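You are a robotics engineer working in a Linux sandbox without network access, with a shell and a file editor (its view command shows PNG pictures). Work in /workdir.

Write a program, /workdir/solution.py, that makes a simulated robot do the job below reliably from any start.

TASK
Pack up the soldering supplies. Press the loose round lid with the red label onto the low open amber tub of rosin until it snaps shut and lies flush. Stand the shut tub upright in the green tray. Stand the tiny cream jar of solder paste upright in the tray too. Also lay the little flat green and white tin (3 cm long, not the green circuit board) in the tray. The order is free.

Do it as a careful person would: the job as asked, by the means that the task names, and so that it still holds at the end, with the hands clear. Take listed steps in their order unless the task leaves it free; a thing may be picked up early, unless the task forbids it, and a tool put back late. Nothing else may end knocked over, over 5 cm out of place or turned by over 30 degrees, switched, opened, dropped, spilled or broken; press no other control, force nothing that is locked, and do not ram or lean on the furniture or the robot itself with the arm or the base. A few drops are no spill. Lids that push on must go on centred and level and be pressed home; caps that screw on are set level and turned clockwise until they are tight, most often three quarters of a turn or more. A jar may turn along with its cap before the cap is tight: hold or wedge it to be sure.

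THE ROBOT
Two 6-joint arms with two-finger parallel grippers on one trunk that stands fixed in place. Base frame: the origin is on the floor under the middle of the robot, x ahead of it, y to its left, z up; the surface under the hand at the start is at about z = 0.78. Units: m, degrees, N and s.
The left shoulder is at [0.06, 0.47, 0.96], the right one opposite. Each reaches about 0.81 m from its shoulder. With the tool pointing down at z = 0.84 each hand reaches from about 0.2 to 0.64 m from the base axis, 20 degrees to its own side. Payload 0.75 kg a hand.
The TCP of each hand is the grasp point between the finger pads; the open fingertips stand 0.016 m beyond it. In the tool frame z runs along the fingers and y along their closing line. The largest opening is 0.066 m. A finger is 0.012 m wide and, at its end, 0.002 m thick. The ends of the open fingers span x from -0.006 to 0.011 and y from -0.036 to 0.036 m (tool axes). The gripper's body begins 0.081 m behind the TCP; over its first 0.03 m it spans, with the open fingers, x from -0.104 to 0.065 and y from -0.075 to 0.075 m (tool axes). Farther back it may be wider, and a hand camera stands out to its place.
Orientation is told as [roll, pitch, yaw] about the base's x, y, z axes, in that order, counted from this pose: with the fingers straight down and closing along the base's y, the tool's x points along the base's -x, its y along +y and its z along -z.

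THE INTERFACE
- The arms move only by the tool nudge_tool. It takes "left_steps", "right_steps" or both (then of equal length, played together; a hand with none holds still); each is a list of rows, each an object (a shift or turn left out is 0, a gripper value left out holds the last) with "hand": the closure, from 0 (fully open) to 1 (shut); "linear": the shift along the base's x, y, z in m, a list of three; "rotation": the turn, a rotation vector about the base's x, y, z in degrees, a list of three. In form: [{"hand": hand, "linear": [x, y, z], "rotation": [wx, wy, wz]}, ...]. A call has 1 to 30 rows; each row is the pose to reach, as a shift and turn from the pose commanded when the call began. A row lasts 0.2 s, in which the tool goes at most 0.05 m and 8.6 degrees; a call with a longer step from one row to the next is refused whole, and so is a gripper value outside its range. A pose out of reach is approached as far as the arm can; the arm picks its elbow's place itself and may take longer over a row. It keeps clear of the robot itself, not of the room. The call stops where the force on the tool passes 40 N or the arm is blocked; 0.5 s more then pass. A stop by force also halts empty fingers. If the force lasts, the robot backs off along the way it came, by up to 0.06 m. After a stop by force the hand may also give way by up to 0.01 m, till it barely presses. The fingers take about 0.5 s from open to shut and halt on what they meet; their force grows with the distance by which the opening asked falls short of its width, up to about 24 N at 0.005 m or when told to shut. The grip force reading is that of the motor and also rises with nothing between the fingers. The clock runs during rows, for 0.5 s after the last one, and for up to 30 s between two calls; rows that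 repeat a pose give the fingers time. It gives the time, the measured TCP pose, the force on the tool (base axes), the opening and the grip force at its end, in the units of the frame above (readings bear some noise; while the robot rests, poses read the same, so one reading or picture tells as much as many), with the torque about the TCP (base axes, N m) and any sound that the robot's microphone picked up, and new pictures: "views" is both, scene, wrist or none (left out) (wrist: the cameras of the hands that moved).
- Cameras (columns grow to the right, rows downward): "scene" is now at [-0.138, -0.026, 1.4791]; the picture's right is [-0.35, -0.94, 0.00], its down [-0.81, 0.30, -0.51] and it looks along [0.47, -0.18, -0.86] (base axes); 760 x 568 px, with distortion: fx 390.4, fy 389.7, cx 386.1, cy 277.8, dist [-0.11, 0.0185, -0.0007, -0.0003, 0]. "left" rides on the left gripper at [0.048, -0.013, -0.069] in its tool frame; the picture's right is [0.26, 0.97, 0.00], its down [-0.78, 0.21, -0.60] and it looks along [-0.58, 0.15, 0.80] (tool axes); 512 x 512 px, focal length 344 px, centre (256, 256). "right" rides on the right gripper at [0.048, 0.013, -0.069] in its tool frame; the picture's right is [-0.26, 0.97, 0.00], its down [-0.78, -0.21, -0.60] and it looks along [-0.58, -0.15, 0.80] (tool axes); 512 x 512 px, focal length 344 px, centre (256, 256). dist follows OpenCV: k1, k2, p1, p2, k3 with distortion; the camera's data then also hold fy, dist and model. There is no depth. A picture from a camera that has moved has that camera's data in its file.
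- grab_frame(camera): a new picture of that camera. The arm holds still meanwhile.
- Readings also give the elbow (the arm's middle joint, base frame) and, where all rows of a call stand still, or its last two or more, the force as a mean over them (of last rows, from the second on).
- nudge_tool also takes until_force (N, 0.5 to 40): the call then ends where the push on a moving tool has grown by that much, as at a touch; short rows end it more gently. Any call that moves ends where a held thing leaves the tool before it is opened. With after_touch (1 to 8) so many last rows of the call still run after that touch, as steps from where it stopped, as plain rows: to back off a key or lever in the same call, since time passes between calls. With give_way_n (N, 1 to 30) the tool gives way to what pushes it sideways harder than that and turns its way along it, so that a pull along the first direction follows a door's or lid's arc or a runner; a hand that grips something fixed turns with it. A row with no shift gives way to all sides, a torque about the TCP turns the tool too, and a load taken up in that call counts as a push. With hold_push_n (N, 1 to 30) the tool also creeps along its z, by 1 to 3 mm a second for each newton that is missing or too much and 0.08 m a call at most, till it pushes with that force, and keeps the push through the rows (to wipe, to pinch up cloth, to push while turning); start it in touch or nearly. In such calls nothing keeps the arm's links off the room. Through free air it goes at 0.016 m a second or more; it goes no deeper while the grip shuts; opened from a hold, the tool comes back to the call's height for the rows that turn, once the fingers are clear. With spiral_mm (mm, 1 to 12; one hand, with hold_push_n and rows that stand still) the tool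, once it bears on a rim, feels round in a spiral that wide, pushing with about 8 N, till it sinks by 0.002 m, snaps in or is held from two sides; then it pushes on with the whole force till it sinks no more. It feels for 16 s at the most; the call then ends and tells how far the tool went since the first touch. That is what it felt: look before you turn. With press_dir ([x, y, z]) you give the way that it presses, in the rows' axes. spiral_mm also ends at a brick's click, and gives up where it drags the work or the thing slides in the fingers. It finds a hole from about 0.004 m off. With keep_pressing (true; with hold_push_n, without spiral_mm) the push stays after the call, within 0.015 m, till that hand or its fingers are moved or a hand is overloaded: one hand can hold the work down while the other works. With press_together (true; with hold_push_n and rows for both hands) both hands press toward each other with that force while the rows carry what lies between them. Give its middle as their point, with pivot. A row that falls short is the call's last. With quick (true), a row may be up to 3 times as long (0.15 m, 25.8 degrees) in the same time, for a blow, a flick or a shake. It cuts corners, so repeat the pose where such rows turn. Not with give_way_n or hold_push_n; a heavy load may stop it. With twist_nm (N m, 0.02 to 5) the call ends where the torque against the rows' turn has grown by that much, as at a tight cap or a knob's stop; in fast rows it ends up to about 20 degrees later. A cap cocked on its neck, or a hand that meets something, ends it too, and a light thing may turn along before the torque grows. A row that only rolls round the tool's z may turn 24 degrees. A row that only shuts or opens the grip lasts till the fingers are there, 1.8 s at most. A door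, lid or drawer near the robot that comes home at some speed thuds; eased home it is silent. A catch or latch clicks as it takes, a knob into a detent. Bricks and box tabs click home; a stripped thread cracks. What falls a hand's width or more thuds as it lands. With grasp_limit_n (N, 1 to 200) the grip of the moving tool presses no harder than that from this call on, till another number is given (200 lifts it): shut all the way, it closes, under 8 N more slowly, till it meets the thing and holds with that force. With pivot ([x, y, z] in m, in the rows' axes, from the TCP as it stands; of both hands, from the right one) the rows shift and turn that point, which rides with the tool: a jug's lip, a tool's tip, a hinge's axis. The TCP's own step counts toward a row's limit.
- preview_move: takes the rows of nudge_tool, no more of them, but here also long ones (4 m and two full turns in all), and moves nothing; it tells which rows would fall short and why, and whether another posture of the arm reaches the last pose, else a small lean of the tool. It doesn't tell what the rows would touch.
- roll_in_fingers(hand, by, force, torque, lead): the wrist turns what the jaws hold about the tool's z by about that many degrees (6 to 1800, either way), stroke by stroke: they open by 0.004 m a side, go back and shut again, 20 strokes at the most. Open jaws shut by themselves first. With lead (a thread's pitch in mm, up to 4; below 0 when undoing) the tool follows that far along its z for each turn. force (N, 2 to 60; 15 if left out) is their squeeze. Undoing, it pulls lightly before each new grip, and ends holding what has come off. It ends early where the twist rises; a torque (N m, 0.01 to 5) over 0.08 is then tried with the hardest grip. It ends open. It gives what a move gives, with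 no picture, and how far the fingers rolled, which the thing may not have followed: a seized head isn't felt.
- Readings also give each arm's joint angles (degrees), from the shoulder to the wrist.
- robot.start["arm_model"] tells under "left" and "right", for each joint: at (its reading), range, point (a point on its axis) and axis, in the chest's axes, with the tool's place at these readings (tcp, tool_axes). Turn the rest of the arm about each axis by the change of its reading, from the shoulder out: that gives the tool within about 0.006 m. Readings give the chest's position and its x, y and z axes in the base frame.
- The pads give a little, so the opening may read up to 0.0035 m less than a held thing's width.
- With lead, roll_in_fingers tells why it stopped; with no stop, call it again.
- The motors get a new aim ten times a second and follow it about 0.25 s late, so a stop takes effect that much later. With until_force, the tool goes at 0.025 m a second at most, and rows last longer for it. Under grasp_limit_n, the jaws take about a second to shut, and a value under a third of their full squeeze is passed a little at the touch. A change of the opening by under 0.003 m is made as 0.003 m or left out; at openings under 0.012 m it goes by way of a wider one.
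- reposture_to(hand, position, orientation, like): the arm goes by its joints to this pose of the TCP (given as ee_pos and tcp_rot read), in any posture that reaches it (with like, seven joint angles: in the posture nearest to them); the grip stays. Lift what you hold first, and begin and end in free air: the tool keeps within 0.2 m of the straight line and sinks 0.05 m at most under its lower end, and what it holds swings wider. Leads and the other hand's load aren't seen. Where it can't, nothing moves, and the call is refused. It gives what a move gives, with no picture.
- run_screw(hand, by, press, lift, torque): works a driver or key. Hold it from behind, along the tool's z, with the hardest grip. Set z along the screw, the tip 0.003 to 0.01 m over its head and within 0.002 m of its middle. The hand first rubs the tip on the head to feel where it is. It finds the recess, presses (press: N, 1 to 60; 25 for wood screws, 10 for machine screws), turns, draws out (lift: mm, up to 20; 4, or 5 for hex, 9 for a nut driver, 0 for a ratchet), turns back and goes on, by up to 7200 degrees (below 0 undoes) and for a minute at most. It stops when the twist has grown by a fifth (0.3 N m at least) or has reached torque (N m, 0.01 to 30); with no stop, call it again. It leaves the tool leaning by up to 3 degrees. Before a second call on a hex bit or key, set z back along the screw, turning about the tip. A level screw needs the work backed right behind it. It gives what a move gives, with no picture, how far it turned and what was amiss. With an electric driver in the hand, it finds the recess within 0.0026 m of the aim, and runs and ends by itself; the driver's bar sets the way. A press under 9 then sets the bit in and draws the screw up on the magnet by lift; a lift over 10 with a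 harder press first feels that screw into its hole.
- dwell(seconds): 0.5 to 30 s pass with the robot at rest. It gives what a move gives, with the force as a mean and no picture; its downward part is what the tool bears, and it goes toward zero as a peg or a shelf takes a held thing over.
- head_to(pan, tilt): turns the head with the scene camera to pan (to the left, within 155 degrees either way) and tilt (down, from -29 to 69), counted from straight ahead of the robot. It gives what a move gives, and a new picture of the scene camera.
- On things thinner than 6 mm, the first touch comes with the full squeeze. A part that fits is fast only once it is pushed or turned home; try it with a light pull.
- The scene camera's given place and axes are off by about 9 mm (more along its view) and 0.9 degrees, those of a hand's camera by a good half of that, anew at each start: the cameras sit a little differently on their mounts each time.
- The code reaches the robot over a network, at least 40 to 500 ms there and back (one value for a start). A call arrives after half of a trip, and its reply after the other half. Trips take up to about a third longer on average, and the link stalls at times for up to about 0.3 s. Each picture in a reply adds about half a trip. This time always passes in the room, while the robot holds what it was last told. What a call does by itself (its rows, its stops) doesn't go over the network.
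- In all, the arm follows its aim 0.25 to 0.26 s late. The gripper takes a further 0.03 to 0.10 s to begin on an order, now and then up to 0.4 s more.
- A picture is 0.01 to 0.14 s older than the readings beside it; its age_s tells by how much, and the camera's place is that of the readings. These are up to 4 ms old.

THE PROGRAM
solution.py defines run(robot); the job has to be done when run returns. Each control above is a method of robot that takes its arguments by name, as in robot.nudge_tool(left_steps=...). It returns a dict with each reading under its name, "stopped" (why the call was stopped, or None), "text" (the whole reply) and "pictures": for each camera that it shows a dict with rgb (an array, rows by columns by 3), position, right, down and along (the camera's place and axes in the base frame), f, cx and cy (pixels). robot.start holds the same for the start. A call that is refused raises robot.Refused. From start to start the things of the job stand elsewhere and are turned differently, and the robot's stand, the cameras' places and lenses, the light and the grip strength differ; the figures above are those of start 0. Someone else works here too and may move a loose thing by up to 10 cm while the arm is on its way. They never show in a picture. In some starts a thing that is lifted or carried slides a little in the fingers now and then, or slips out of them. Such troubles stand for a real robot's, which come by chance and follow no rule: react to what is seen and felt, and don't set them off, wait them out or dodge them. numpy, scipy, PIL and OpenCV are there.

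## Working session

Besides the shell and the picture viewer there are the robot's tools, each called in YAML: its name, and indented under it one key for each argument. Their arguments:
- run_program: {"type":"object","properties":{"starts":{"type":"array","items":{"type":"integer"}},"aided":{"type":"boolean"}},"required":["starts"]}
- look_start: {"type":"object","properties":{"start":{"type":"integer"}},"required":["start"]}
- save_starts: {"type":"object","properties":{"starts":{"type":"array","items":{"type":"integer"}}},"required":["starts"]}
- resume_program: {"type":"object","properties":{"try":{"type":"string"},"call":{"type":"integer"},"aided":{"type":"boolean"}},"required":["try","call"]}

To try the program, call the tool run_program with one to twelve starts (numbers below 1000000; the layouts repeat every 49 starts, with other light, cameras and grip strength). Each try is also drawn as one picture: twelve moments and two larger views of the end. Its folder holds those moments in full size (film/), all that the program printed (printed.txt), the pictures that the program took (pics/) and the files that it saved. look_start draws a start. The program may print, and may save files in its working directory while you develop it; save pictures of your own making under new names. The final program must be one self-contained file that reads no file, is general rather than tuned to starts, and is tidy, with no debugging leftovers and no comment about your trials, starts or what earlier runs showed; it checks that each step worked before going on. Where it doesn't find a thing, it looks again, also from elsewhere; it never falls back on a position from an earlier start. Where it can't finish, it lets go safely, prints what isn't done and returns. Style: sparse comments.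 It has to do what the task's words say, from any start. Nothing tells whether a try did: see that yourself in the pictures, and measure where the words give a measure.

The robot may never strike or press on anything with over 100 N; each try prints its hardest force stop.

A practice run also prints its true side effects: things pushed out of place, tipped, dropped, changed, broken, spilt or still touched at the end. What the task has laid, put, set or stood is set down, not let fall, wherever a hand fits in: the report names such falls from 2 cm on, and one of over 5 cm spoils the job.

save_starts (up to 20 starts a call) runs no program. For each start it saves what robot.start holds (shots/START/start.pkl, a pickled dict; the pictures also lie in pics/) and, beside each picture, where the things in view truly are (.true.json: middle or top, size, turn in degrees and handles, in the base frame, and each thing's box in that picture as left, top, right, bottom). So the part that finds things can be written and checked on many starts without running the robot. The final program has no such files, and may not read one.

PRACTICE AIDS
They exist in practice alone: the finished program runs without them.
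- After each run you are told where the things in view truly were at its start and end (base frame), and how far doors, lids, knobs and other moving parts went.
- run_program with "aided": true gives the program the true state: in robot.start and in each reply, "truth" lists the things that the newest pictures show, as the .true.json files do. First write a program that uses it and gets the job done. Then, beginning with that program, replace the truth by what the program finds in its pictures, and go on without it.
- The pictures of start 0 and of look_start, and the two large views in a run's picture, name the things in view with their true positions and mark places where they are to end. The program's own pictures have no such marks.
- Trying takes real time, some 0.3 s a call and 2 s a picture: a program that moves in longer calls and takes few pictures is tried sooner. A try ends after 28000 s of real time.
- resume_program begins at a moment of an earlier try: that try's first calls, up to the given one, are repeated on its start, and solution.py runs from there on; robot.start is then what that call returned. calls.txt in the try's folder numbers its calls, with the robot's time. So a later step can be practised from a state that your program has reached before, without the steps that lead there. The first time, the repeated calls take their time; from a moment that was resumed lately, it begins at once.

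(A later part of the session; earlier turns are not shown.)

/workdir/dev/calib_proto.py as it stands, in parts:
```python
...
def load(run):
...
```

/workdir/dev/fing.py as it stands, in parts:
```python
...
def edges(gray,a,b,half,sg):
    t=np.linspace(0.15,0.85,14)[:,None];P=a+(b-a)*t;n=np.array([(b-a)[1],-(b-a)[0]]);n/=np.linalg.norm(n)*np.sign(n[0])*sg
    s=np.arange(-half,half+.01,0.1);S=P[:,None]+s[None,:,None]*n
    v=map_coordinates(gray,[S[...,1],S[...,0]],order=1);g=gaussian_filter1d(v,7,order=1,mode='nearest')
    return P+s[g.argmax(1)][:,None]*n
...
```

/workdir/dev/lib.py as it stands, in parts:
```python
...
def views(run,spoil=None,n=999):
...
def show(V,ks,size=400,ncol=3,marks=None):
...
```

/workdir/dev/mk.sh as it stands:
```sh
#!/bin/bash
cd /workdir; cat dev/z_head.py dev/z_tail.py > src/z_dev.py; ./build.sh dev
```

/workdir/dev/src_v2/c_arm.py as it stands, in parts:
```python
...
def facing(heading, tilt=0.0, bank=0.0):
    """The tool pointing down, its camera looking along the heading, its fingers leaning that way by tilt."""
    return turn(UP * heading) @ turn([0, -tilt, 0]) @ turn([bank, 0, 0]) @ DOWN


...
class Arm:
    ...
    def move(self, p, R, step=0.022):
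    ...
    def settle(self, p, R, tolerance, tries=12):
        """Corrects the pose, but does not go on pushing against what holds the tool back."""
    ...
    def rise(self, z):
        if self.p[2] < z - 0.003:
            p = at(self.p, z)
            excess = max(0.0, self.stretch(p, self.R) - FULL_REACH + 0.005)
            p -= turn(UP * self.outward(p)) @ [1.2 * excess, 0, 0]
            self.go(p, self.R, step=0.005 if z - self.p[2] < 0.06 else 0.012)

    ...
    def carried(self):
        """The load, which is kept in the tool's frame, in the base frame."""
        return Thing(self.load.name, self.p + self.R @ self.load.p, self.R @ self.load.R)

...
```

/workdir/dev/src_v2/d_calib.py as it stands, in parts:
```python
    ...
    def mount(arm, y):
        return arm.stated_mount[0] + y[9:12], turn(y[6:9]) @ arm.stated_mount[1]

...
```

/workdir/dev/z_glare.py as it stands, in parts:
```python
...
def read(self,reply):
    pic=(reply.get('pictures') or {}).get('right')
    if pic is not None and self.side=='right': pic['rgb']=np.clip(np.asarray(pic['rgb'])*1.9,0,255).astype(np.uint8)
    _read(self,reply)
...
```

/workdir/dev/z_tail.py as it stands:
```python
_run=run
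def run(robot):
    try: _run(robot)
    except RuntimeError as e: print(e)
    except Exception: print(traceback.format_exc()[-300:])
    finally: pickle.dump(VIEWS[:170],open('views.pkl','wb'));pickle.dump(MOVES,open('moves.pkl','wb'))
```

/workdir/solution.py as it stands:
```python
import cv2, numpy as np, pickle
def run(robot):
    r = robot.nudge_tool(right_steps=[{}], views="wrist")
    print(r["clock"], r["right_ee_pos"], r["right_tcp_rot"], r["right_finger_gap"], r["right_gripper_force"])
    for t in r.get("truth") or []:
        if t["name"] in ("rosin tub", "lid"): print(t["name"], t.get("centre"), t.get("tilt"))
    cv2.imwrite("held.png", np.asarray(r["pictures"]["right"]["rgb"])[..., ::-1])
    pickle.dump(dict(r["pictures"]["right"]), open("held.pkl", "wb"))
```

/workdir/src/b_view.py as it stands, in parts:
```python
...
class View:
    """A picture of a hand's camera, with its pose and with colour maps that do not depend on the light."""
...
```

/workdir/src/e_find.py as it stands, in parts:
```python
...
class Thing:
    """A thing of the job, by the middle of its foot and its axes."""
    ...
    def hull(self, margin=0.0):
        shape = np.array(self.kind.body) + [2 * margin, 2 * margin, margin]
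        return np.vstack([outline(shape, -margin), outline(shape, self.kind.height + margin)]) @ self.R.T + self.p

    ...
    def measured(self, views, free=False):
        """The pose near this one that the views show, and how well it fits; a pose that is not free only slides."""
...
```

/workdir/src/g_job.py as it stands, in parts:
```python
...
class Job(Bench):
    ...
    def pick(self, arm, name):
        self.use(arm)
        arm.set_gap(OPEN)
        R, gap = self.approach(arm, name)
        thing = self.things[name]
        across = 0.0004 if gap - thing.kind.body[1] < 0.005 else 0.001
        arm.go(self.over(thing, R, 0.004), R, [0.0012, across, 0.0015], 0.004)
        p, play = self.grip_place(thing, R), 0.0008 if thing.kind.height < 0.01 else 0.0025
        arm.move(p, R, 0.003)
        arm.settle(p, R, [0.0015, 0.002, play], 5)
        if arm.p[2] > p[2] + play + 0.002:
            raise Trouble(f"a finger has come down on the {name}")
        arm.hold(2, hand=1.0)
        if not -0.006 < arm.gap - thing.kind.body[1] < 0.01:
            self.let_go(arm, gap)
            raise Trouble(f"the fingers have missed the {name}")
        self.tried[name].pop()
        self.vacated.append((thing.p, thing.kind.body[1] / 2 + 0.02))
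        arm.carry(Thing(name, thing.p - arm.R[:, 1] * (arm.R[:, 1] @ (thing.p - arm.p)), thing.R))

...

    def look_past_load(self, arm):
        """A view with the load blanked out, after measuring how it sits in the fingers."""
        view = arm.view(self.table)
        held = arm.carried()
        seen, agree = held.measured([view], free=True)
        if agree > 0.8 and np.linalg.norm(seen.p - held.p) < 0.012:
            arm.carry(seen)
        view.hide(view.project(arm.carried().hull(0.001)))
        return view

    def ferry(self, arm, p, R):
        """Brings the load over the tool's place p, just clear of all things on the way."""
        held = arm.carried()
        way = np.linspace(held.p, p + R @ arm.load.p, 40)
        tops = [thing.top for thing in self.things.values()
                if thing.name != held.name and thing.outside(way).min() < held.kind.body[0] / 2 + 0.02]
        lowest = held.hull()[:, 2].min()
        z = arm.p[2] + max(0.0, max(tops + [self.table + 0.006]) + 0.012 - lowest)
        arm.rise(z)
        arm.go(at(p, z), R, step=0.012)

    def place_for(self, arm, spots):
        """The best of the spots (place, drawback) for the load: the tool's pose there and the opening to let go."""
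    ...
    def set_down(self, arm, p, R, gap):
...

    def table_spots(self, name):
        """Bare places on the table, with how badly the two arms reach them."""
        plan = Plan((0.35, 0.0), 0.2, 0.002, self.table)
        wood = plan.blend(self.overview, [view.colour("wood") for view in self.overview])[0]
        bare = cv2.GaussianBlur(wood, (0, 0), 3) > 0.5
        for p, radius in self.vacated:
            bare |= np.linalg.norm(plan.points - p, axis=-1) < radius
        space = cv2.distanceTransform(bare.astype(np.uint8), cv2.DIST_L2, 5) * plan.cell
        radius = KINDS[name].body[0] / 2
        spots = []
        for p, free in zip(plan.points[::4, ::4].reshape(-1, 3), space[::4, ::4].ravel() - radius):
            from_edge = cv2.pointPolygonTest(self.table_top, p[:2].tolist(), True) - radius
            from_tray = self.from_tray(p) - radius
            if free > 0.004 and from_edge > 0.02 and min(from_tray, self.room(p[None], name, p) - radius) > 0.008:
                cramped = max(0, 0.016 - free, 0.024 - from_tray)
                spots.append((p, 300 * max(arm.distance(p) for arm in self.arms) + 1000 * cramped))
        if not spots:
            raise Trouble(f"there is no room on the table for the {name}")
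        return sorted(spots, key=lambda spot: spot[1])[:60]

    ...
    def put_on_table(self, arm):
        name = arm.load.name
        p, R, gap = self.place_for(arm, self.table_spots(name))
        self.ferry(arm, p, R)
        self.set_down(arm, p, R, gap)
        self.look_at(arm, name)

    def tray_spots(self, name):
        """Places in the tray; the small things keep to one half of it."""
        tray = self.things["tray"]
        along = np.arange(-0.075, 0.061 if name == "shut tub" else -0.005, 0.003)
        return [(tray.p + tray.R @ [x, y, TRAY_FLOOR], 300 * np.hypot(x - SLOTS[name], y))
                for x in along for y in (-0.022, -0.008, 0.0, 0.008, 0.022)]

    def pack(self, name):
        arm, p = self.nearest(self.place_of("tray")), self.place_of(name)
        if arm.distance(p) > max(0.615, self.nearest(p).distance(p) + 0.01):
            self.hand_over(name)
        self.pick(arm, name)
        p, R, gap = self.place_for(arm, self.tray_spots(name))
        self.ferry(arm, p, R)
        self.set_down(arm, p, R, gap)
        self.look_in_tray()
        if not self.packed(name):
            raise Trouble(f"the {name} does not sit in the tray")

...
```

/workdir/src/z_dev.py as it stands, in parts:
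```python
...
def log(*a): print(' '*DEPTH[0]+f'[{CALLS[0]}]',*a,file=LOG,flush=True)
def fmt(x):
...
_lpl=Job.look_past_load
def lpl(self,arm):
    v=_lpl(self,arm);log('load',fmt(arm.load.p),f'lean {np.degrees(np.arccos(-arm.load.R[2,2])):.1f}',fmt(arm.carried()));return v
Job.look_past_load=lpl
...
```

resume_program:
  try: "039_start26"
  call: 176
  aided: true

```text
start 26: the program ran to its end; ended at 350 s after 1 calls; force stops 0; side effects: flux tub/cap is still touched; picture: runs/041_start26/film.png
truly, at the start (base frame, m): rosin tub middle [0.394, 0.109, 0.791], turned 150.0 degrees; solder wick tin middle [0.368, -0.012, 0.783], turned -176.0 degrees; finished tray top [0.358, -0.123, 0.784], turned -99.0 degrees; solder paste jar middle [0.25, 0.01, 0.795], turned -90.0 degrees; tray for finished repairs middle [0.358, -0.123, 0.793], turned -99.0 degrees; lid middle [0.28, 0.15, 0.784], turned -90.0 degrees; lid middle [0.25, 0.01, 0.807], turned -90.0 degrees; soldering iron middle [0.515, 0.126, 0.811], turned 0.0 degrees; speaker board middle [0.475, 0.0, 0.781], turned -90.0 degrees; iron rest middle [0.515, 0.135, 0.8], turned -90.0 degrees; yellow cloth middle [0.661, -0.234, 0.783], its own corners [[0.58, -0.162, 0.787], [0.59, -0.309, 0.783], [0.737, -0.304, 0.784], [0.724, -0.161, 0.783]], 100% lying open; brass wool middle [0.625, 0.1, 0.794]; brass wool pot middle [0.625, 0.1, 0.795], turned -90.0 degrees; spare battery middle [0.672, -0.075, 0.782], turned 94.0 degrees; screw dish middle [0.645, 0.2, 0.787], turned -90.0 degrees; iron cord middle [0.502, 0.398, 0.786]
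truly, at the end (base frame, m): rosin tub middle [0.4, -0.131, 0.826], turned 102.0 degrees; solder wick tin middle [0.339, -0.12, 0.787], turned 95.0 degrees; finished tray top [0.358, -0.123, 0.784], turned -99.0 degrees; solder paste jar middle [0.298, -0.115, 0.799], turned -150.0 degrees; lid middle [0.4, -0.131, 0.835], turned -132.0 degrees; tray for finished repairs middle [0.358, -0.123, 0.793], turned -99.0 degrees; lid middle [0.298, -0.115, 0.811], turned -150.0 degrees; speaker board middle [0.475, 0.0, 0.781], turned -90.0 degrees; spare battery middle [0.672, -0.075, 0.782], turned 94.0 degrees; iron cord middle [0.502, 0.398, 0.786]; yellow cloth middle [0.661, -0.234, 0.783], its own corners [[0.58, -0.162, 0.787], [0.59, -0.309, 0.783], [0.737, -0.304, 0.784], [0.724, -0.161, 0.783]], 100% lying open; iron rest middle [0.515, 0.135, 0.8], turned -90.0 degrees; soldering iron middle [0.515, 0.126, 0.811], turned 0.0 degrees; new speaker middle [0.675, -0.015, 0.782], turned -90.0 degrees; brass wool middle [0.625, 0.1, 0.794]; brass wool pot middle [0.625, 0.1, 0.795], turned -90.0 degrees
truly, parts that move: station heat knob turns from -120 (shut) to 120 (open) degrees: -120 at the start, -120 to -120 on the way, -120 at the end; station power switch turns from -10 (shut) to 10 (open) degrees: -10 at the start, -10 to -10 on the way, -10 at the end
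349.7 [0.4031, -0.1248, 0.8529] [-4.0, -2.1, 38.8] 0.061 32.5
rosin tub [0.4, -0.131, 0.826] 1
lid [0.4, -0.131, 0.835] 1
lid [0.298, -0.115, 0.811] 0
```

```bash
cd /workdir && cat > /tmp/t.py <<'EOF'
exec(open('/workdir/dev/lib.py').read())
V=views('039_start26');v0=V[8]
pic=pickle.load(open('runs/041_start26/held.pkl','rb'))
p=np.array([.4033,-.1287,.8524]);R=facing(35*DEG)
v=View(pic,V[-1].table,(p+R@v0.mount[0],R@v0.mount[1]),v0.mount,0.0622,v0.wood)
held=Thing('shut tub',p+R@np.array([0.0033,0,0.0152+0.0089]),np.eye(3))
for s in np.arange(0,0.021,0.003):
    g=Thing('shut tub',held.p-s*UP,held.R)
    t,a=g.measured([v],free=True);t2,a2=t.measured([v],free=True)
    print(f'{s*1000:.0f}',(t.p-held.p)*1000,f'{t.lean/DEG:.1f} {a:.2f}',(t2.p-held.p)*1000,f'{t2.lean/DEG:.1f} {a2:.2f}')
show([v],[0],512,1,{0:[held.kind.edges[0]+held.p]})
EOF
python3 /tmp/t.py
```

```text
0 [ 1.85  0.99 -8.88] 0.4 1.00 [ 1.85  1.   -8.88] 0.4 1.00
3 [ 1.86  1.   -8.89] 0.4 1.00 [ 1.85  1.   -8.88] 0.4 1.00
6 [ 1.86  1.   -8.89] 0.4 1.00 [ 1.85  1.   -8.88] 0.4 1.00
9 [ 1.85  1.   -8.88] 0.4 1.00 [ 1.86  1.01 -8.89] 0.4 1.00
12 [ 1.86  1.   -8.89] 0.4 1.00 [ 1.85  1.   -8.88] 0.4 1.00
15 [ 1.85  1.   -8.88] 0.4 1.00 [ 1.85  1.   -8.88] 0.4 1.00
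18 [ -4.51  -2.22 -16.95] 18.4 0.51 [ -4.37  -1.15 -18.76] 18.6 0.51
```

View /tmp/a.png

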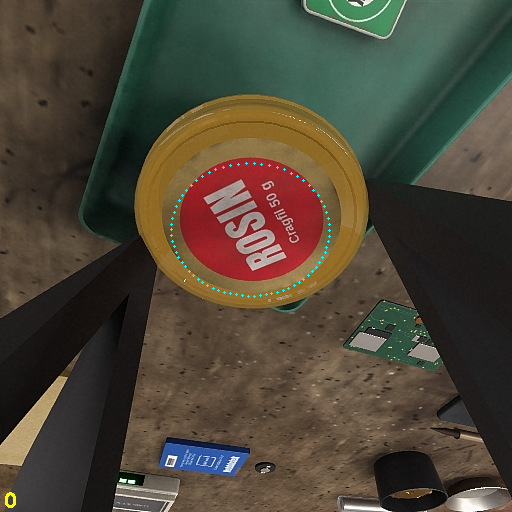

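```bash
cd /workdir && sed -i "s/v0=V\[8\]/v0=[v for v in V if v.side=='right'][-1]/" /tmp/t.py && python3 /tmp/t.py; grep "table" runs/039_start26/trace.txt | cut -c1-40
```

```text
0 [ -0.39  -0.3  -12.58] 1.0 1.00 [ -0.39  -0.3  -12.57] 1.0 1.00
3 [ -0.39  -0.3  -12.57] 1.0 1.00 [ -0.39  -0.31 -12.57] 1.0 1.00
6 [ -0.38  -0.3  -12.58] 1.0 1.00 [ -0.38  -0.31 -12.58] 1.0 1.00
9 [ -0.38  -0.3  -12.58] 1.0 1.00 [ -0.38  -0.3  -12.58] 1.0 1.00
12 [ -0.39  -0.3  -12.57] 1.0 1.00 [ -0.38  -0.31 -12.58] 1.0 1.00
15 [ -0.38  -0.3  -12.58] 1.0 1.00 [ -0.38  -0.3  -12.58] 1.0 1.00
18 [ -0.38  -0.3  -12.58] 1.0 1.00 [ -0.38  -0.3  -12.58] 1.0 1.00
[30] table 0.7802697635168973 hull [[605
```

```bash
cd /workdir && python3 - <<'EOF'
def rep(p,a,b):
    s=open(p).read();assert s.count(a)==1,(p,a,s.count(a));open(p,'w').write(s.replace(a,b))
p='src/g_job.py'
rep(p,'''    def look_past_load(self, arm):
        """A view with the load blanked out, after measuring how it sits in the fingers."""
''','''    def look_past_load(self, arm, ignore=0.0):
        """A view with the load blanked out, after measuring how far it has slid in the fingers."""
''')
rep(p,'''        if agree > 0.8 and np.linalg.norm(seen.p - held.p) < 0.012:
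''','''        if agree > 0.8 and ignore <= np.abs(seen.hull() - held.hull()).max() < 0.025:
''')
rep(p,'''        held = arm.carried()
        way = np.linspace(held.p, p + R @ arm.load.p, 40)
''','''        def height():
            return arm.p[2] + max(0.0, max(tops + [self.table + 0.006]) + 0.012 - arm.carried().hull()[:, 2].min())

        held = arm.carried()
        way = np.linspace(held.p, p + R @ arm.load.p, 40)
''')
rep(p,'''        lowest = held.hull()[:, 2].min()
        z = arm.p[2] + max(0.0, max(tops + [self.table + 0.006]) + 0.012 - lowest)
        arm.rise(z)
''','''        arm.rise(height())
        self.look_past_load(arm, 0.003)
        z = height()
        arm.rise(z)
''')
rep(p,'''        arm.move(p, R, 0.003)
        arm.settle(p, R, [0.005, 0.005, 0.0015], 2)
        if arm.p[2] > p[2] + 0.008:
''','''        if arm.p[2] < p[2] + 0.011:
            arm.move(p, R, 0.003)
            arm.settle(p, R, [0.005, 0.005, 0.0015], 2)
        if arm.p[2] > p[2] + 0.008:
''')
rep(p,'''    def table_spots(self, name):
''','''    def put(self, arm, spots):
        """Sets the load down at the best of the spots, planning anew if it slides on the way."""
        for _ in range(3):
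            load = arm.load
            p, R, gap = self.place_for(arm, spots)
            self.ferry(arm, p, R)
            self.look_past_load(arm, 0.003)
            if arm.load is load:
                break
        self.set_down(arm, p, R, gap)

    def table_spots(self, name):
''')
rep(p,'''        p, R, gap = self.place_for(arm, self.table_spots(name))
        self.ferry(arm, p, R)
        self.set_down(arm, p, R, gap)
''','''        self.put(arm, self.table_spots(name))
''')
rep(p,'''        p, R, gap = self.place_for(arm, self.tray_spots(name))
        self.ferry(arm, p, R)
        self.set_down(arm, p, R, gap)
''','''        self.put(arm, self.tray_spots(name))
''')
rep('dev/z_tail.py','''def lpl(self,arm):
    v=_lpl(self,arm);log(''','''def lpl(self,arm,*a):
    held=arm.carried();old=arm.load;v=_lpl(self,arm,*a)
    if a:
        w=View(VIEWS[-1][0],self.table,(v.c,v.R),arm.mount,arm.gap,arm.wood);t,ag=held.measured([w],free=True)
        log('held',held.name,fmt(t.p-held.p),f'lean {t.lean/DEG:.1f}/{held.lean/DEG:.1f} hull {np.abs(t.hull()-held.hull()).max()*1000:.1f} agree {ag:.2f}','SLID' if old is not arm.load else '');return v
    log(''')
EOF
dev/mk.sh; grep -n "def lpl" -A7 solution.py
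```

```text
1258:def lpl(self,arm):
1259-    v=_lpl(self,arm);log('load',fmt(arm.load.p),f'lean {np.degrees(np.arccos(-arm.load.R[2,2])):.1f}',fmt(arm.carried()));return v
1260-Job.look_past_load=lpl
1261-_run=run
1262-def run(robot):
1263-    try: _run(robot)
1264-    except RuntimeError as e: print(e)
1265-    except Exception: print(traceback.format_exc()[-300:])Traceback (most recent call last):
  File "<stdin>", line 60, in <module>
  File "<stdin>", line 2, in rep
AssertionError: ('dev/z_tail.py', 'def lpl(self,arm):\n    v=_lpl(self,arm);log(', 0)
```

run_program:
  starts: [26,32,33,34,37,38]

```text
start 26: the program ran to its end; ended at 141 s after 55 calls; force stops 0; side effects: paste jar/cap is still touched; picture: runs/042_start26/film.png
truly, at the start (base frame, m): rosin tub middle [0.394, 0.109, 0.791], turned 150.0 degrees; solder wick tin middle [0.368, -0.012, 0.783], turned -176.0 degrees; finished tray top [0.358, -0.123, 0.784], turned -99.0 degrees; solder paste jar middle [0.25, 0.01, 0.795], turned -90.0 degrees; tray for finished repairs middle [0.358, -0.123, 0.793], turned -99.0 degrees; lid middle [0.28, 0.15, 0.784], turned -90.0 degrees; lid middle [0.25, 0.01, 0.807], turned -90.0 degrees; soldering iron middle [0.515, 0.126, 0.811], turned 0.0 degrees; speaker board middle [0.475, 0.0, 0.781], turned -90.0 degrees; iron rest middle [0.515, 0.135, 0.8], turned -90.0 degrees; yellow cloth middle [0.661, -0.234, 0.783], its own corners [[0.58, -0.162, 0.787], [0.59, -0.309, 0.783], [0.737, -0.304, 0.784], [0.724, -0.161, 0.783]], 100% lying open; brass wool middle [0.625, 0.1, 0.794]; brass wool pot middle [0.625, 0.1, 0.795], turned -90.0 degrees; spare battery middle [0.672, -0.075, 0.782], turned 94.0 degrees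; screw dish middle [0.645, 0.2, 0.787], turned -90.0 degrees; iron cord middle [0.502, 0.398, 0.786]
truly, at the end (base frame, m): rosin tub middle [0.394, 0.109, 0.791], turned 150.0 degrees; solder wick tin middle [0.368, -0.012, 0.783], turned -176.0 degrees; finished tray top [0.358, -0.123, 0.784], turned -99.0 degrees; solder paste jar middle [0.251, 0.012, 0.831], turned -90.0 degrees; lid middle [0.251, 0.012, 0.843], turned -90.0 degrees; lid middle [0.28, 0.15, 0.784], turned -90.0 degrees; tray for finished repairs middle [0.358, -0.123, 0.793], turned -99.0 degrees; speaker board middle [0.475, 0.0, 0.781], turned -90.0 degrees; iron cord middle [0.502, 0.398, 0.786]; soldering iron middle [0.515, 0.126, 0.811], turned 0.0 degrees; iron rest middle [0.515, 0.135, 0.8], turned -90.0 degrees; station heat knob middle [0.599, 0.414, 0.807], turned to -120.0 degrees (shut -120.0, open 120.0); plastic card middle [0.616, 0.456, 0.78], turned -178.0 degrees; soldering station middle [0.638, 0.394, 0.805], turned -148.0 degrees; sticker film middle [0.628, 0.504, 0.781], turned -166.0 degrees; brass wool middle [0.625, 0.1, 0.794]
truly, parts that move: station heat knob turns from -120 (shut) to 120 (open) degrees: -120 at the start, -120 to -120 on the way, -120 at the end; station power switch turns from -10 (shut) to 10 (open) degrees: -10 at the start, -10 to -10 on the way, -10 at the end
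, p, R)
    ~~~~~~~~~~^^^^^^^^^^^
  File "solution.py", line 1220, in g
    try: r=f(self,*a,**k)
           ~^^^^^^^^^^^^^
  File "solution.py", line 963, in ferry
    self.look_past_load(arm, 0.003)
    ~~~~~~~~~~~~~~~~~~~^^^^^^^^^^^^
TypeError: lpl() takes 2 positional arguments but 3 were given

start 32: the program ran to its end; ended at 147 s after 55 calls; force stops 0; side effects: paste jar/cap is still touched; picture: runs/042_start32/film.png
truly, at the start (base frame, m): rosin tub middle [0.368, 0.009, 0.791], turned -117.0 degrees; solder wick tin middle [0.327, -0.064, 0.783], turned -139.0 degrees; finished tray top [0.337, -0.268, 0.784], turned 69.0 degrees; solder paste jar middle [0.25, -0.09, 0.795], turned -90.0 degrees; lid middle [0.28, 0.05, 0.784], turned -90.0 degrees; lid middle [0.25, -0.09, 0.807], turned -90.0 degrees; soldering iron middle [0.515, 0.026, 0.811], turned 0.0 degrees; iron rest middle [0.515, 0.035, 0.8], turned -90.0 degrees; speaker board middle [0.475, -0.1, 0.781], turned -90.0 degrees; tray for finished repairs middle [0.337, -0.268, 0.793], turned 69.0 degrees; brass wool middle [0.625, 0.0, 0.794]; brass wool pot middle [0.625, 0.0, 0.795], turned -90.0 degrees; screw dish middle [0.645, 0.1, 0.787], turned -90.0 degrees; iron cord middle [0.502, 0.298, 0.786]; new speaker middle [0.675, -0.115, 0.782], turned -90.0 degrees; solder dispenser middle [0.71, 0.035, 0.786], turned -82.0 degrees
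truly, at the end (base frame, m): rosin tub middle [0.368, 0.009, 0.791], turned -117.0 degrees; solder wick tin middle [0.327, -0.064, 0.783], turned -139.0 degrees; finished tray top [0.337, -0.268, 0.784], turned 69.0 degrees; solder paste jar middle [0.252, -0.088, 0.835], turned -90.0 degrees; lid middle [0.251, -0.088, 0.847], turned -90.0 degrees; lid middle [0.28, 0.05, 0.784], turned -90.0 degrees; tray for finished repairs middle [0.337, -0.268, 0.793], turned 69.0 degrees; speaker board middle [0.475, -0.1, 0.781], turned -90.0 degrees; soldering iron middle [0.515, 0.026, 0.811], turned 0.0 degrees; iron rest middle [0.515, 0.035, 0.8], turned -90.0 degrees; iron cord middle [0.502, 0.298, 0.786]; station heat knob middle [0.599, 0.314, 0.807], turned to -120.0 degrees (shut -120.0, open 120.0); plastic card middle [0.616, 0.356, 0.78], turned -178.0 degrees; sticker film middle [0.628, 0.404, 0.781], turned -166.0 degrees; brass wool middle [0.625, 0.0, 0.794]; brass wool pot middle [0.625, 0.0, 0.795], turned -90.0 degrees
truly, parts that move: station heat knob turns from -120 (shut) to 120 (open) degrees: -120 at the start, -120 to -120 on the way, -120 at the end; station power switch turns from -10 (shut) to 10 (open) degrees: -10 at the start, -10 to -10 on the way, -10 at the end
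, p, R)
    ~~~~~~~~~~^^^^^^^^^^^
  File "solution.py", line 1220, in g
    try: r=f(self,*a,**k)
           ~^^^^^^^^^^^^^
  File "solution.py", line 963, in ferry
    self.look_past_load(arm, 0.003)
    ~~~~~~~~~~~~~~~~~~~^^^^^^^^^^^^
TypeError: lpl() takes 2 positional arguments but 3 were given

start 33: the program ran to its end; ended at 145 s after 55 calls; force stops 0; side effects: paste jar/cap is still touched; picture: runs/042_start33/film.png
truly, at the start (base frame, m): rosin tub middle [0.397, 0.072, 0.791], turned 85.0 degrees; solder wick tin middle [0.314, 0.04, 0.783], turned 158.0 degrees; finished tray top [0.413, -0.21, 0.784], turned 170.0 degrees; solder paste jar middle [0.25, -0.04, 0.795], turned -90.0 degrees; lid middle [0.25, -0.04, 0.807], turned -90.0 degrees; lid middle [0.28, 0.1, 0.784], turned -90.0 degrees; tray for finished repairs middle [0.413, -0.21, 0.793], turned 170.0 degrees; soldering iron middle [0.515, 0.076, 0.811], turned 0.0 degrees; speaker board middle [0.475, -0.05, 0.781], turned -90.0 degrees; iron rest middle [0.515, 0.085, 0.8], turned -90.0 degrees; yellow cloth middle [0.661, -0.284, 0.783], its own corners [[0.58, -0.212, 0.787], [0.59, -0.359, 0.783], [0.737, -0.354, 0.784], [0.724, -0.211, 0.783]], 100% lying open; brass wool middle [0.625, 0.05, 0.794]; brass wool pot middle [0.625, 0.05, 0.795], turned -90.0 degrees; spare battery middle [0.672, -0.125, 0.782], turned 94.0 degrees
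truly, at the end (base frame, m): rosin tub middle [0.397, 0.072, 0.791], turned 85.0 degrees; solder wick tin middle [0.314, 0.04, 0.783], turned 158.0 degrees; finished tray top [0.413, -0.21, 0.784], turned 170.0 degrees; solder paste jar middle [0.252, -0.039, 0.832], turned -90.0 degrees; lid middle [0.252, -0.039, 0.844], turned -90.0 degrees; lid middle [0.28, 0.1, 0.784], turned -90.0 degrees; speaker board middle [0.475, -0.05, 0.781], turned -90.0 degrees; tray for finished repairs middle [0.413, -0.21, 0.793], turned 170.0 degrees; iron cord middle [0.502, 0.348, 0.786]; soldering iron middle [0.515, 0.076, 0.811], turned 0.0 degrees; iron rest middle [0.515, 0.085, 0.8], turned -90.0 degrees; station heat knob middle [0.599, 0.364, 0.807], turned to -120.0 degrees (shut -120.0, open 120.0); plastic card middle [0.616, 0.406, 0.78], turned -178.0 degrees; sticker film middle [0.628, 0.454, 0.781], turned -166.0 degrees; brass wool middle [0.625, 0.05, 0.794]; brass wool pot middle [0.625, 0.05, 0.795], turned -90.0 degrees
truly, parts that move: station heat knob turns from -120 (shut) to 120 (open) degrees: -120 at the start, -120 to -120 on the way, -120 at the end; station power switch turns from -10 (shut) to 10 (open) degrees: -10 at the start, -10 to -10 on the way, -10 at the end
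, p, R)
    ~~~~~~~~~~^^^^^^^^^^^
  File "solution.py", line 1220, in g
    try: r=f(self,*a,**k)
           ~^^^^^^^^^^^^^
  File "solution.py", line 963, in ferry
    self.look_past_load(arm, 0.003)
    ~~~~~~~~~~~~~~~~~~~^^^^^^^^^^^^
TypeError: lpl() takes 2 positional arguments but 3 were given

start 34: the program ran to its end; ended at 145 s after 59 calls; force stops 0; side effects: paste jar/cap is still touched; picture: runs/042_start34/film.png
truly, at the start (base frame, m): rosin tub middle [0.381, -0.021, 0.791], turned -153.0 degrees; solder wick tin middle [0.449, -0.013, 0.783], turned 170.0 degrees; finished tray top [0.456, -0.177, 0.784], turned -114.0 degrees; solder paste jar middle [0.3, -0.04, 0.795], turned -90.0 degrees; lid middle [0.33, 0.1, 0.784], turned -90.0 degrees; lid middle [0.3, -0.04, 0.807], turned -90.0 degrees; soldering iron middle [0.565, 0.076, 0.811], turned 0.0 degrees; iron rest middle [0.565, 0.085, 0.8], turned -90.0 degrees; speaker board middle [0.525, -0.05, 0.781], turned -90.0 degrees; tray for finished repairs middle [0.456, -0.177, 0.793], turned -114.0 degrees; brass wool middle [0.675, 0.05, 0.794]; brass wool pot middle [0.675, 0.05, 0.795], turned -90.0 degrees; iron cord middle [0.552, 0.348, 0.786]; screw dish middle [0.695, 0.15, 0.787], turned -90.0 degrees
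truly, at the end (base frame, m): rosin tub middle [0.381, -0.021, 0.791], turned -153.0 degrees; solder wick tin middle [0.449, -0.013, 0.783], turned 170.0 degrees; finished tray top [0.456, -0.177, 0.784], turned -114.0 degrees; solder paste jar middle [0.3, -0.04, 0.833], turned -90.0 degrees; lid middle [0.3, -0.04, 0.845], turned -90.0 degrees; lid middle [0.33, 0.1, 0.784], turned -90.0 degrees; tray for finished repairs middle [0.456, -0.177, 0.793], turned -114.0 degrees; speaker board middle [0.525, -0.05, 0.781], turned -90.0 degrees; soldering iron middle [0.565, 0.076, 0.811], turned 0.0 degrees; iron rest middle [0.565, 0.085, 0.8], turned -90.0 degrees; iron cord middle [0.552, 0.348, 0.786]; station heat knob middle [0.649, 0.364, 0.807], turned to -120.0 degrees (shut -120.0, open 120.0); SIM adapter middle [0.632, 0.373, 0.781], turned 4.0 degrees; brass wool middle [0.675, 0.05, 0.794]; brass wool pot middle [0.675, 0.05, 0.795], turned -90.0 degrees; plastic card middle [0.666, 0.406, 0.78], turned -178.0 degrees
truly, parts that move: station heat knob turns from -120 (shut) to 120 (open) degrees: -120 at the start, -120 to -120 on the way, -120 at the end; station power switch turns from -10 (shut) to 10 (open) degrees: -10 at the start, -10 to -10 on the way, -10 at the end
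, p, R)
    ~~~~~~~~~~^^^^^^^^^^^
  File "solution.py", line 1220, in g
    try: r=f(self,*a,**k)
           ~^^^^^^^^^^^^^
  File "solution.py", line 963, in ferry
    self.look_past_load(arm, 0.003)
    ~~~~~~~~~~~~~~~~~~~^^^^^^^^^^^^
TypeError: lpl() takes 2 positional arguments but 3 were given

start 37: the program ran to its end; ended at 150 s after 55 calls; force stops 0; side effects: paste jar/cap is still touched; picture: runs/042_start37/film.png
truly, at the start (base frame, m): rosin tub middle [0.437, 0.036, 0.791], turned -156.0 degrees; solder wick tin middle [0.311, -0.067, 0.783], turned 65.0 degrees; finished tray top [0.374, -0.195, 0.784], turned -81.0 degrees; solder paste jar middle [0.25, -0.04, 0.795], turned -90.0 degrees; lid middle [0.28, 0.1, 0.784], turned -90.0 degrees; lid middle [0.25, -0.04, 0.807], turned -90.0 degrees; tray for finished repairs middle [0.374, -0.195, 0.793], turned -81.0 degrees; soldering iron middle [0.515, 0.076, 0.811], turned 0.0 degrees; iron rest middle [0.515, 0.085, 0.8], turned -90.0 degrees; speaker board middle [0.475, -0.05, 0.781], turned -90.0 degrees; brass wool middle [0.625, 0.05, 0.794]; brass wool pot middle [0.625, 0.05, 0.795], turned -90.0 degrees; yellow cloth middle [0.661, -0.284, 0.783], its own corners [[0.58, -0.212, 0.787], [0.59, -0.359, 0.783], [0.737, -0.354, 0.784], [0.724, -0.211, 0.783]], 100% lying open; screw dish middle [0.645, 0.15, 0.787], turned -90.0 degrees; iron cord middle [0.502, 0.348, 0.786]; spare battery middle [0.672, -0.125, 0.782], turned 94.0 degrees
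truly, at the end (base frame, m): rosin tub middle [0.437, 0.036, 0.791], turned -156.0 degrees; solder wick tin middle [0.311, -0.067, 0.783], turned 65.0 degrees; finished tray top [0.374, -0.195, 0.784], turned -81.0 degrees; solder paste jar middle [0.25, -0.038, 0.833], turned -90.0 degrees; lid middle [0.25, -0.038, 0.845], turned -90.0 degrees; lid middle [0.28, 0.1, 0.784], turned -90.0 degrees; tray for finished repairs middle [0.374, -0.195, 0.793], turned -81.0 degrees; speaker board middle [0.475, -0.05, 0.781], turned -90.0 degrees; iron cord middle [0.502, 0.348, 0.786]; soldering iron middle [0.515, 0.076, 0.811], turned 0.0 degrees; iron rest middle [0.515, 0.085, 0.8], turned -90.0 degrees; station heat knob middle [0.599, 0.364, 0.807], turned to -120.0 degrees (shut -120.0, open 120.0); SIM adapter middle [0.582, 0.373, 0.781], turned 4.0 degrees; plastic card middle [0.616, 0.406, 0.78], turned -178.0 degrees; sticker film middle [0.628, 0.454, 0.781], turned -166.0 degrees; brass wool middle [0.625, 0.05, 0.794]
truly, parts that move: station heat knob turns from -120 (shut) to 120 (open) degrees: -120 at the start, -120 to -120 on the way, -120 at the end
, p, R)
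    ~~~~~~~~~~^^^^^^^^^^^
  File "solution.py", line 1220, in g
    try: r=f(self,*a,**k)
           ~^^^^^^^^^^^^^
  File "solution.py", line 963, in ferry
    self.look_past_load(arm, 0.003)
    ~~~~~~~~~~~~~~~~~~~^^^^^^^^^^^^
TypeError: lpl() takes 2 positional arguments but 3 were given

start 38: the program ran to its end; ended at 145 s after 56 calls; force stops 0; side effects: paste jar/cap is still touched; picture: runs/042_start38/film.png
truly, at the start (base frame, m): rosin tub middle [0.422, 0.085, 0.791], turned -162.0 degrees; solder wick tin middle [0.465, -0.019, 0.783], turned -43.0 degrees; finished tray top [0.391, -0.171, 0.784], turned -26.0 degrees; solder paste jar middle [0.3, 0.01, 0.795], turned -90.0 degrees; lid middle [0.3, 0.01, 0.807], turned -90.0 degrees; lid middle [0.33, 0.15, 0.784], turned -90.0 degrees; tray for finished repairs middle [0.391, -0.171, 0.793], turned -26.0 degrees; soldering iron middle [0.565, 0.126, 0.811], turned 0.0 degrees; speaker board middle [0.525, 0.0, 0.781], turned -90.0 degrees; iron rest middle [0.565, 0.135, 0.8], turned -90.0 degrees; brass wool middle [0.675, 0.1, 0.794]; brass wool pot middle [0.675, 0.1, 0.795], turned -90.0 degrees
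truly, at the end (base frame, m): rosin tub middle [0.422, 0.085, 0.791], turned -162.0 degrees; solder wick tin middle [0.465, -0.019, 0.783], turned -43.0 degrees; finished tray top [0.391, -0.171, 0.784], turned -26.0 degrees; solder paste jar middle [0.302, 0.011, 0.832], turned -90.0 degrees; lid middle [0.302, 0.012, 0.844], turned -90.0 degrees; lid middle [0.33, 0.15, 0.784], turned -90.0 degrees; tray for finished repairs middle [0.391, -0.171, 0.793], turned -26.0 degrees; speaker board middle [0.525, 0.0, 0.781], turned -90.0 degrees; soldering iron middle [0.565, 0.126, 0.811], turned 0.0 degrees; iron rest middle [0.565, 0.135, 0.8], turned -90.0 degrees; iron cord middle [0.552, 0.398, 0.786]; station heat knob middle [0.649, 0.414, 0.807], turned to -120.0 degrees (shut -120.0, open 120.0); brass wool middle [0.675, 0.1, 0.794]; brass wool pot middle [0.675, 0.1, 0.795], turned -90.0 degrees; SIM adapter middle [0.632, 0.423, 0.781], turned 4.0 degrees; plastic card middle [0.666, 0.456, 0.78], turned -178.0 degrees
truly, parts that move: station heat knob turns from -120 (shut) to 120 (open) degrees: -120 at the start, -120 to -120 on the way, -120 at the end; top drawer slides from 0 (shut) to 273 (open) mm: 0 at the start, 0 to 0 on the way, 0 at the end
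, p, R)
    ~~~~~~~~~~^^^^^^^^^^^
  File "solution.py", line 1220, in g
    try: r=f(self,*a,**k)
           ~^^^^^^^^^^^^^
  File "solution.py", line 963, in ferry
    self.look_past_load(arm, 0.003)
    ~~~~~~~~~~~~~~~~~~~^^^^^^^^^^^^
TypeError: lpl() takes 2 positional arguments but 3 were given
```

```bash
cd /workdir && grep -l "def lpl" dev/z_*.py; python3 - <<'EOF'
def rep(p,a,b):
    s=open(p).read();assert s.count(a)==1,(p,a,s.count(a));open(p,'w').write(s.replace(a,b))
rep('dev/z_head.py','''def lpl(self,arm):
    v=_lpl(self,arm);log(''','''def lpl(self,arm,*a):
    held=arm.carried();old=arm.load;v=_lpl(self,arm,*a)
    if a:
        w=View(VIEWS[-1][0],self.table,(v.c,v.R),arm.mount,arm.gap,arm.wood);t,ag=held.measured([w],free=True)
        log('held',held.name,fmt(t.p-held.p),f'lean {t.lean/DEG:.1f}/{held.lean/DEG:.1f} hull {np.abs(t.hull()-held.hull()).max()*1000:.1f} agree {ag:.2f}','SLID' if old is not arm.load else '');return v
    log(''')
EOF
dev/mk.sh && grep -n "def lpl" -A6 solution.py | cut -c1-120; sed -n '/def look_past_load/,/def table_spots/p' src/g_job.py
```

```text
dev/z_head.py
1258:def lpl(self,arm,*a):
1259-    held=arm.carried();old=arm.load;v=_lpl(self,arm,*a)
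1260-    if a:
1261-        w=View(VIEWS[-1][0],self.table,(v.c,v.R),arm.mount,arm.gap,arm.wood);t,ag=held.measured([w],free=True)
1262-        log('held',held.name,fmt(t.p-held.p),f'lean {t.lean/DEG:.1f}/{held.lean/DEG:.1f} hull {np.abs(t.hull()-held
1263-    log('load',fmt(arm.load.p),f'lean {np.degrees(np.arccos(-arm.load.R[2,2])):.1f}',fmt(arm.carried()));return v
1264-Job.look_past_load=lpl
    def look_past_load(self, arm, ignore=0.0):
        """A view with the load blanked out, after measuring how far it has slid in the fingers."""
        view = arm.view(self.table)
        held = arm.carried()
        seen, agree = held.measured([view], free=True)
        if agree > 0.8 and ignore <= np.abs(seen.hull() - held.hull()).max() < 0.025:
            arm.carry(seen)
        view.hide(view.project(arm.carried().hull(0.001)))
        return view

    def ferry(self, arm, p, R):
        """Brings the load over the tool's place p, just clear of all things on the way."""
        def height():
            return arm.p[2] + max(0.0, max(tops + [self.table + 0.006]) + 0.012 - arm.carried().hull()[:, 2].min())

        held = arm.carried()
        way = np.linspace(held.p, p + R @ arm.load.p, 40)
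        tops = [thing.top for thing in self.things.values()
                if thing.name != held.name and thing.outside(way).min() < held.kind.body[0] / 2 + 0.02]
        arm.rise(height())
        self.look_past_load(arm, 0.003)
        z = height()
        arm.rise(z)
        arm.go(at(p, z), R, step=0.012)

    def place_for(self, arm, spots):
        """The best of the spots (place, drawback) for the load: the tool's pose there and the opening to let go."""
        held = arm.carried()
        level = turn(np.cross(held.R[:, 2], UP) * (held.lean > 4 * DEG)) @ arm.R
        gap = min(OPEN, arm.gap + 0.012)
        points = np.vstack([hand_points(gap), arm.load.hull()[:72:3]])
        options = []
        for angle in np.arange(24) * 15 * DEG:
            R = turn(UP * angle) @ level
            for place, drawback in spots:
                p = place - R @ arm.load.p
                options.append((self.cost(arm, p, R, points, held.name, place) + drawback, p, R, place))
        _, p, R, place = min(options, key=lambda option: option[0])
        if self.room(points @ R.T + p, held.name, place) < -0.001:
            raise Trouble(f"there is no room for the {held.name}")
        return p, R, gap

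    def set_down(self, arm, p, R, gap):
        # Fingertips that touch the tray would drag it along as they open.
        p = p + max(0.0, 0.0032 - GRIP_HEIGHT[arm.load.name]) * UP
        arm.go(p + 0.006 * UP, R, 0.002, 0.005)
        if arm.p[2] < p[2] + 0.011:
            arm.move(p, R, 0.003)
            arm.settle(p, R, [0.005, 0.005, 0.0015], 2)
        if arm.p[2] > p[2] + 0.008:
            raise Trouble(f"the {arm.load.name} has come down on something")
        held = arm.carried()
        thing = self.note(self.upright(held.name, held.p, held.yaw))
        self.let_go(arm, gap)
        arm.rise(self.over(thing, arm.R, 0.015)[2])
        arm.move(self.over(thing, arm.R, 0.03), arm.R, 0.008)

    def put(self, arm, spots):
        """Sets the load down at the best of the spots, planning anew if it slides on the way."""
        for _ in range(3):
            load = arm.load
            p, R, gap = self.place_for(arm, spots)
            self.ferry(arm, p, R)
            self.look_past_load(arm, 0.003)
            if arm.load is load:
                break
        self.set_down(arm, p, R, gap)

    def table_spots(self, name):
```

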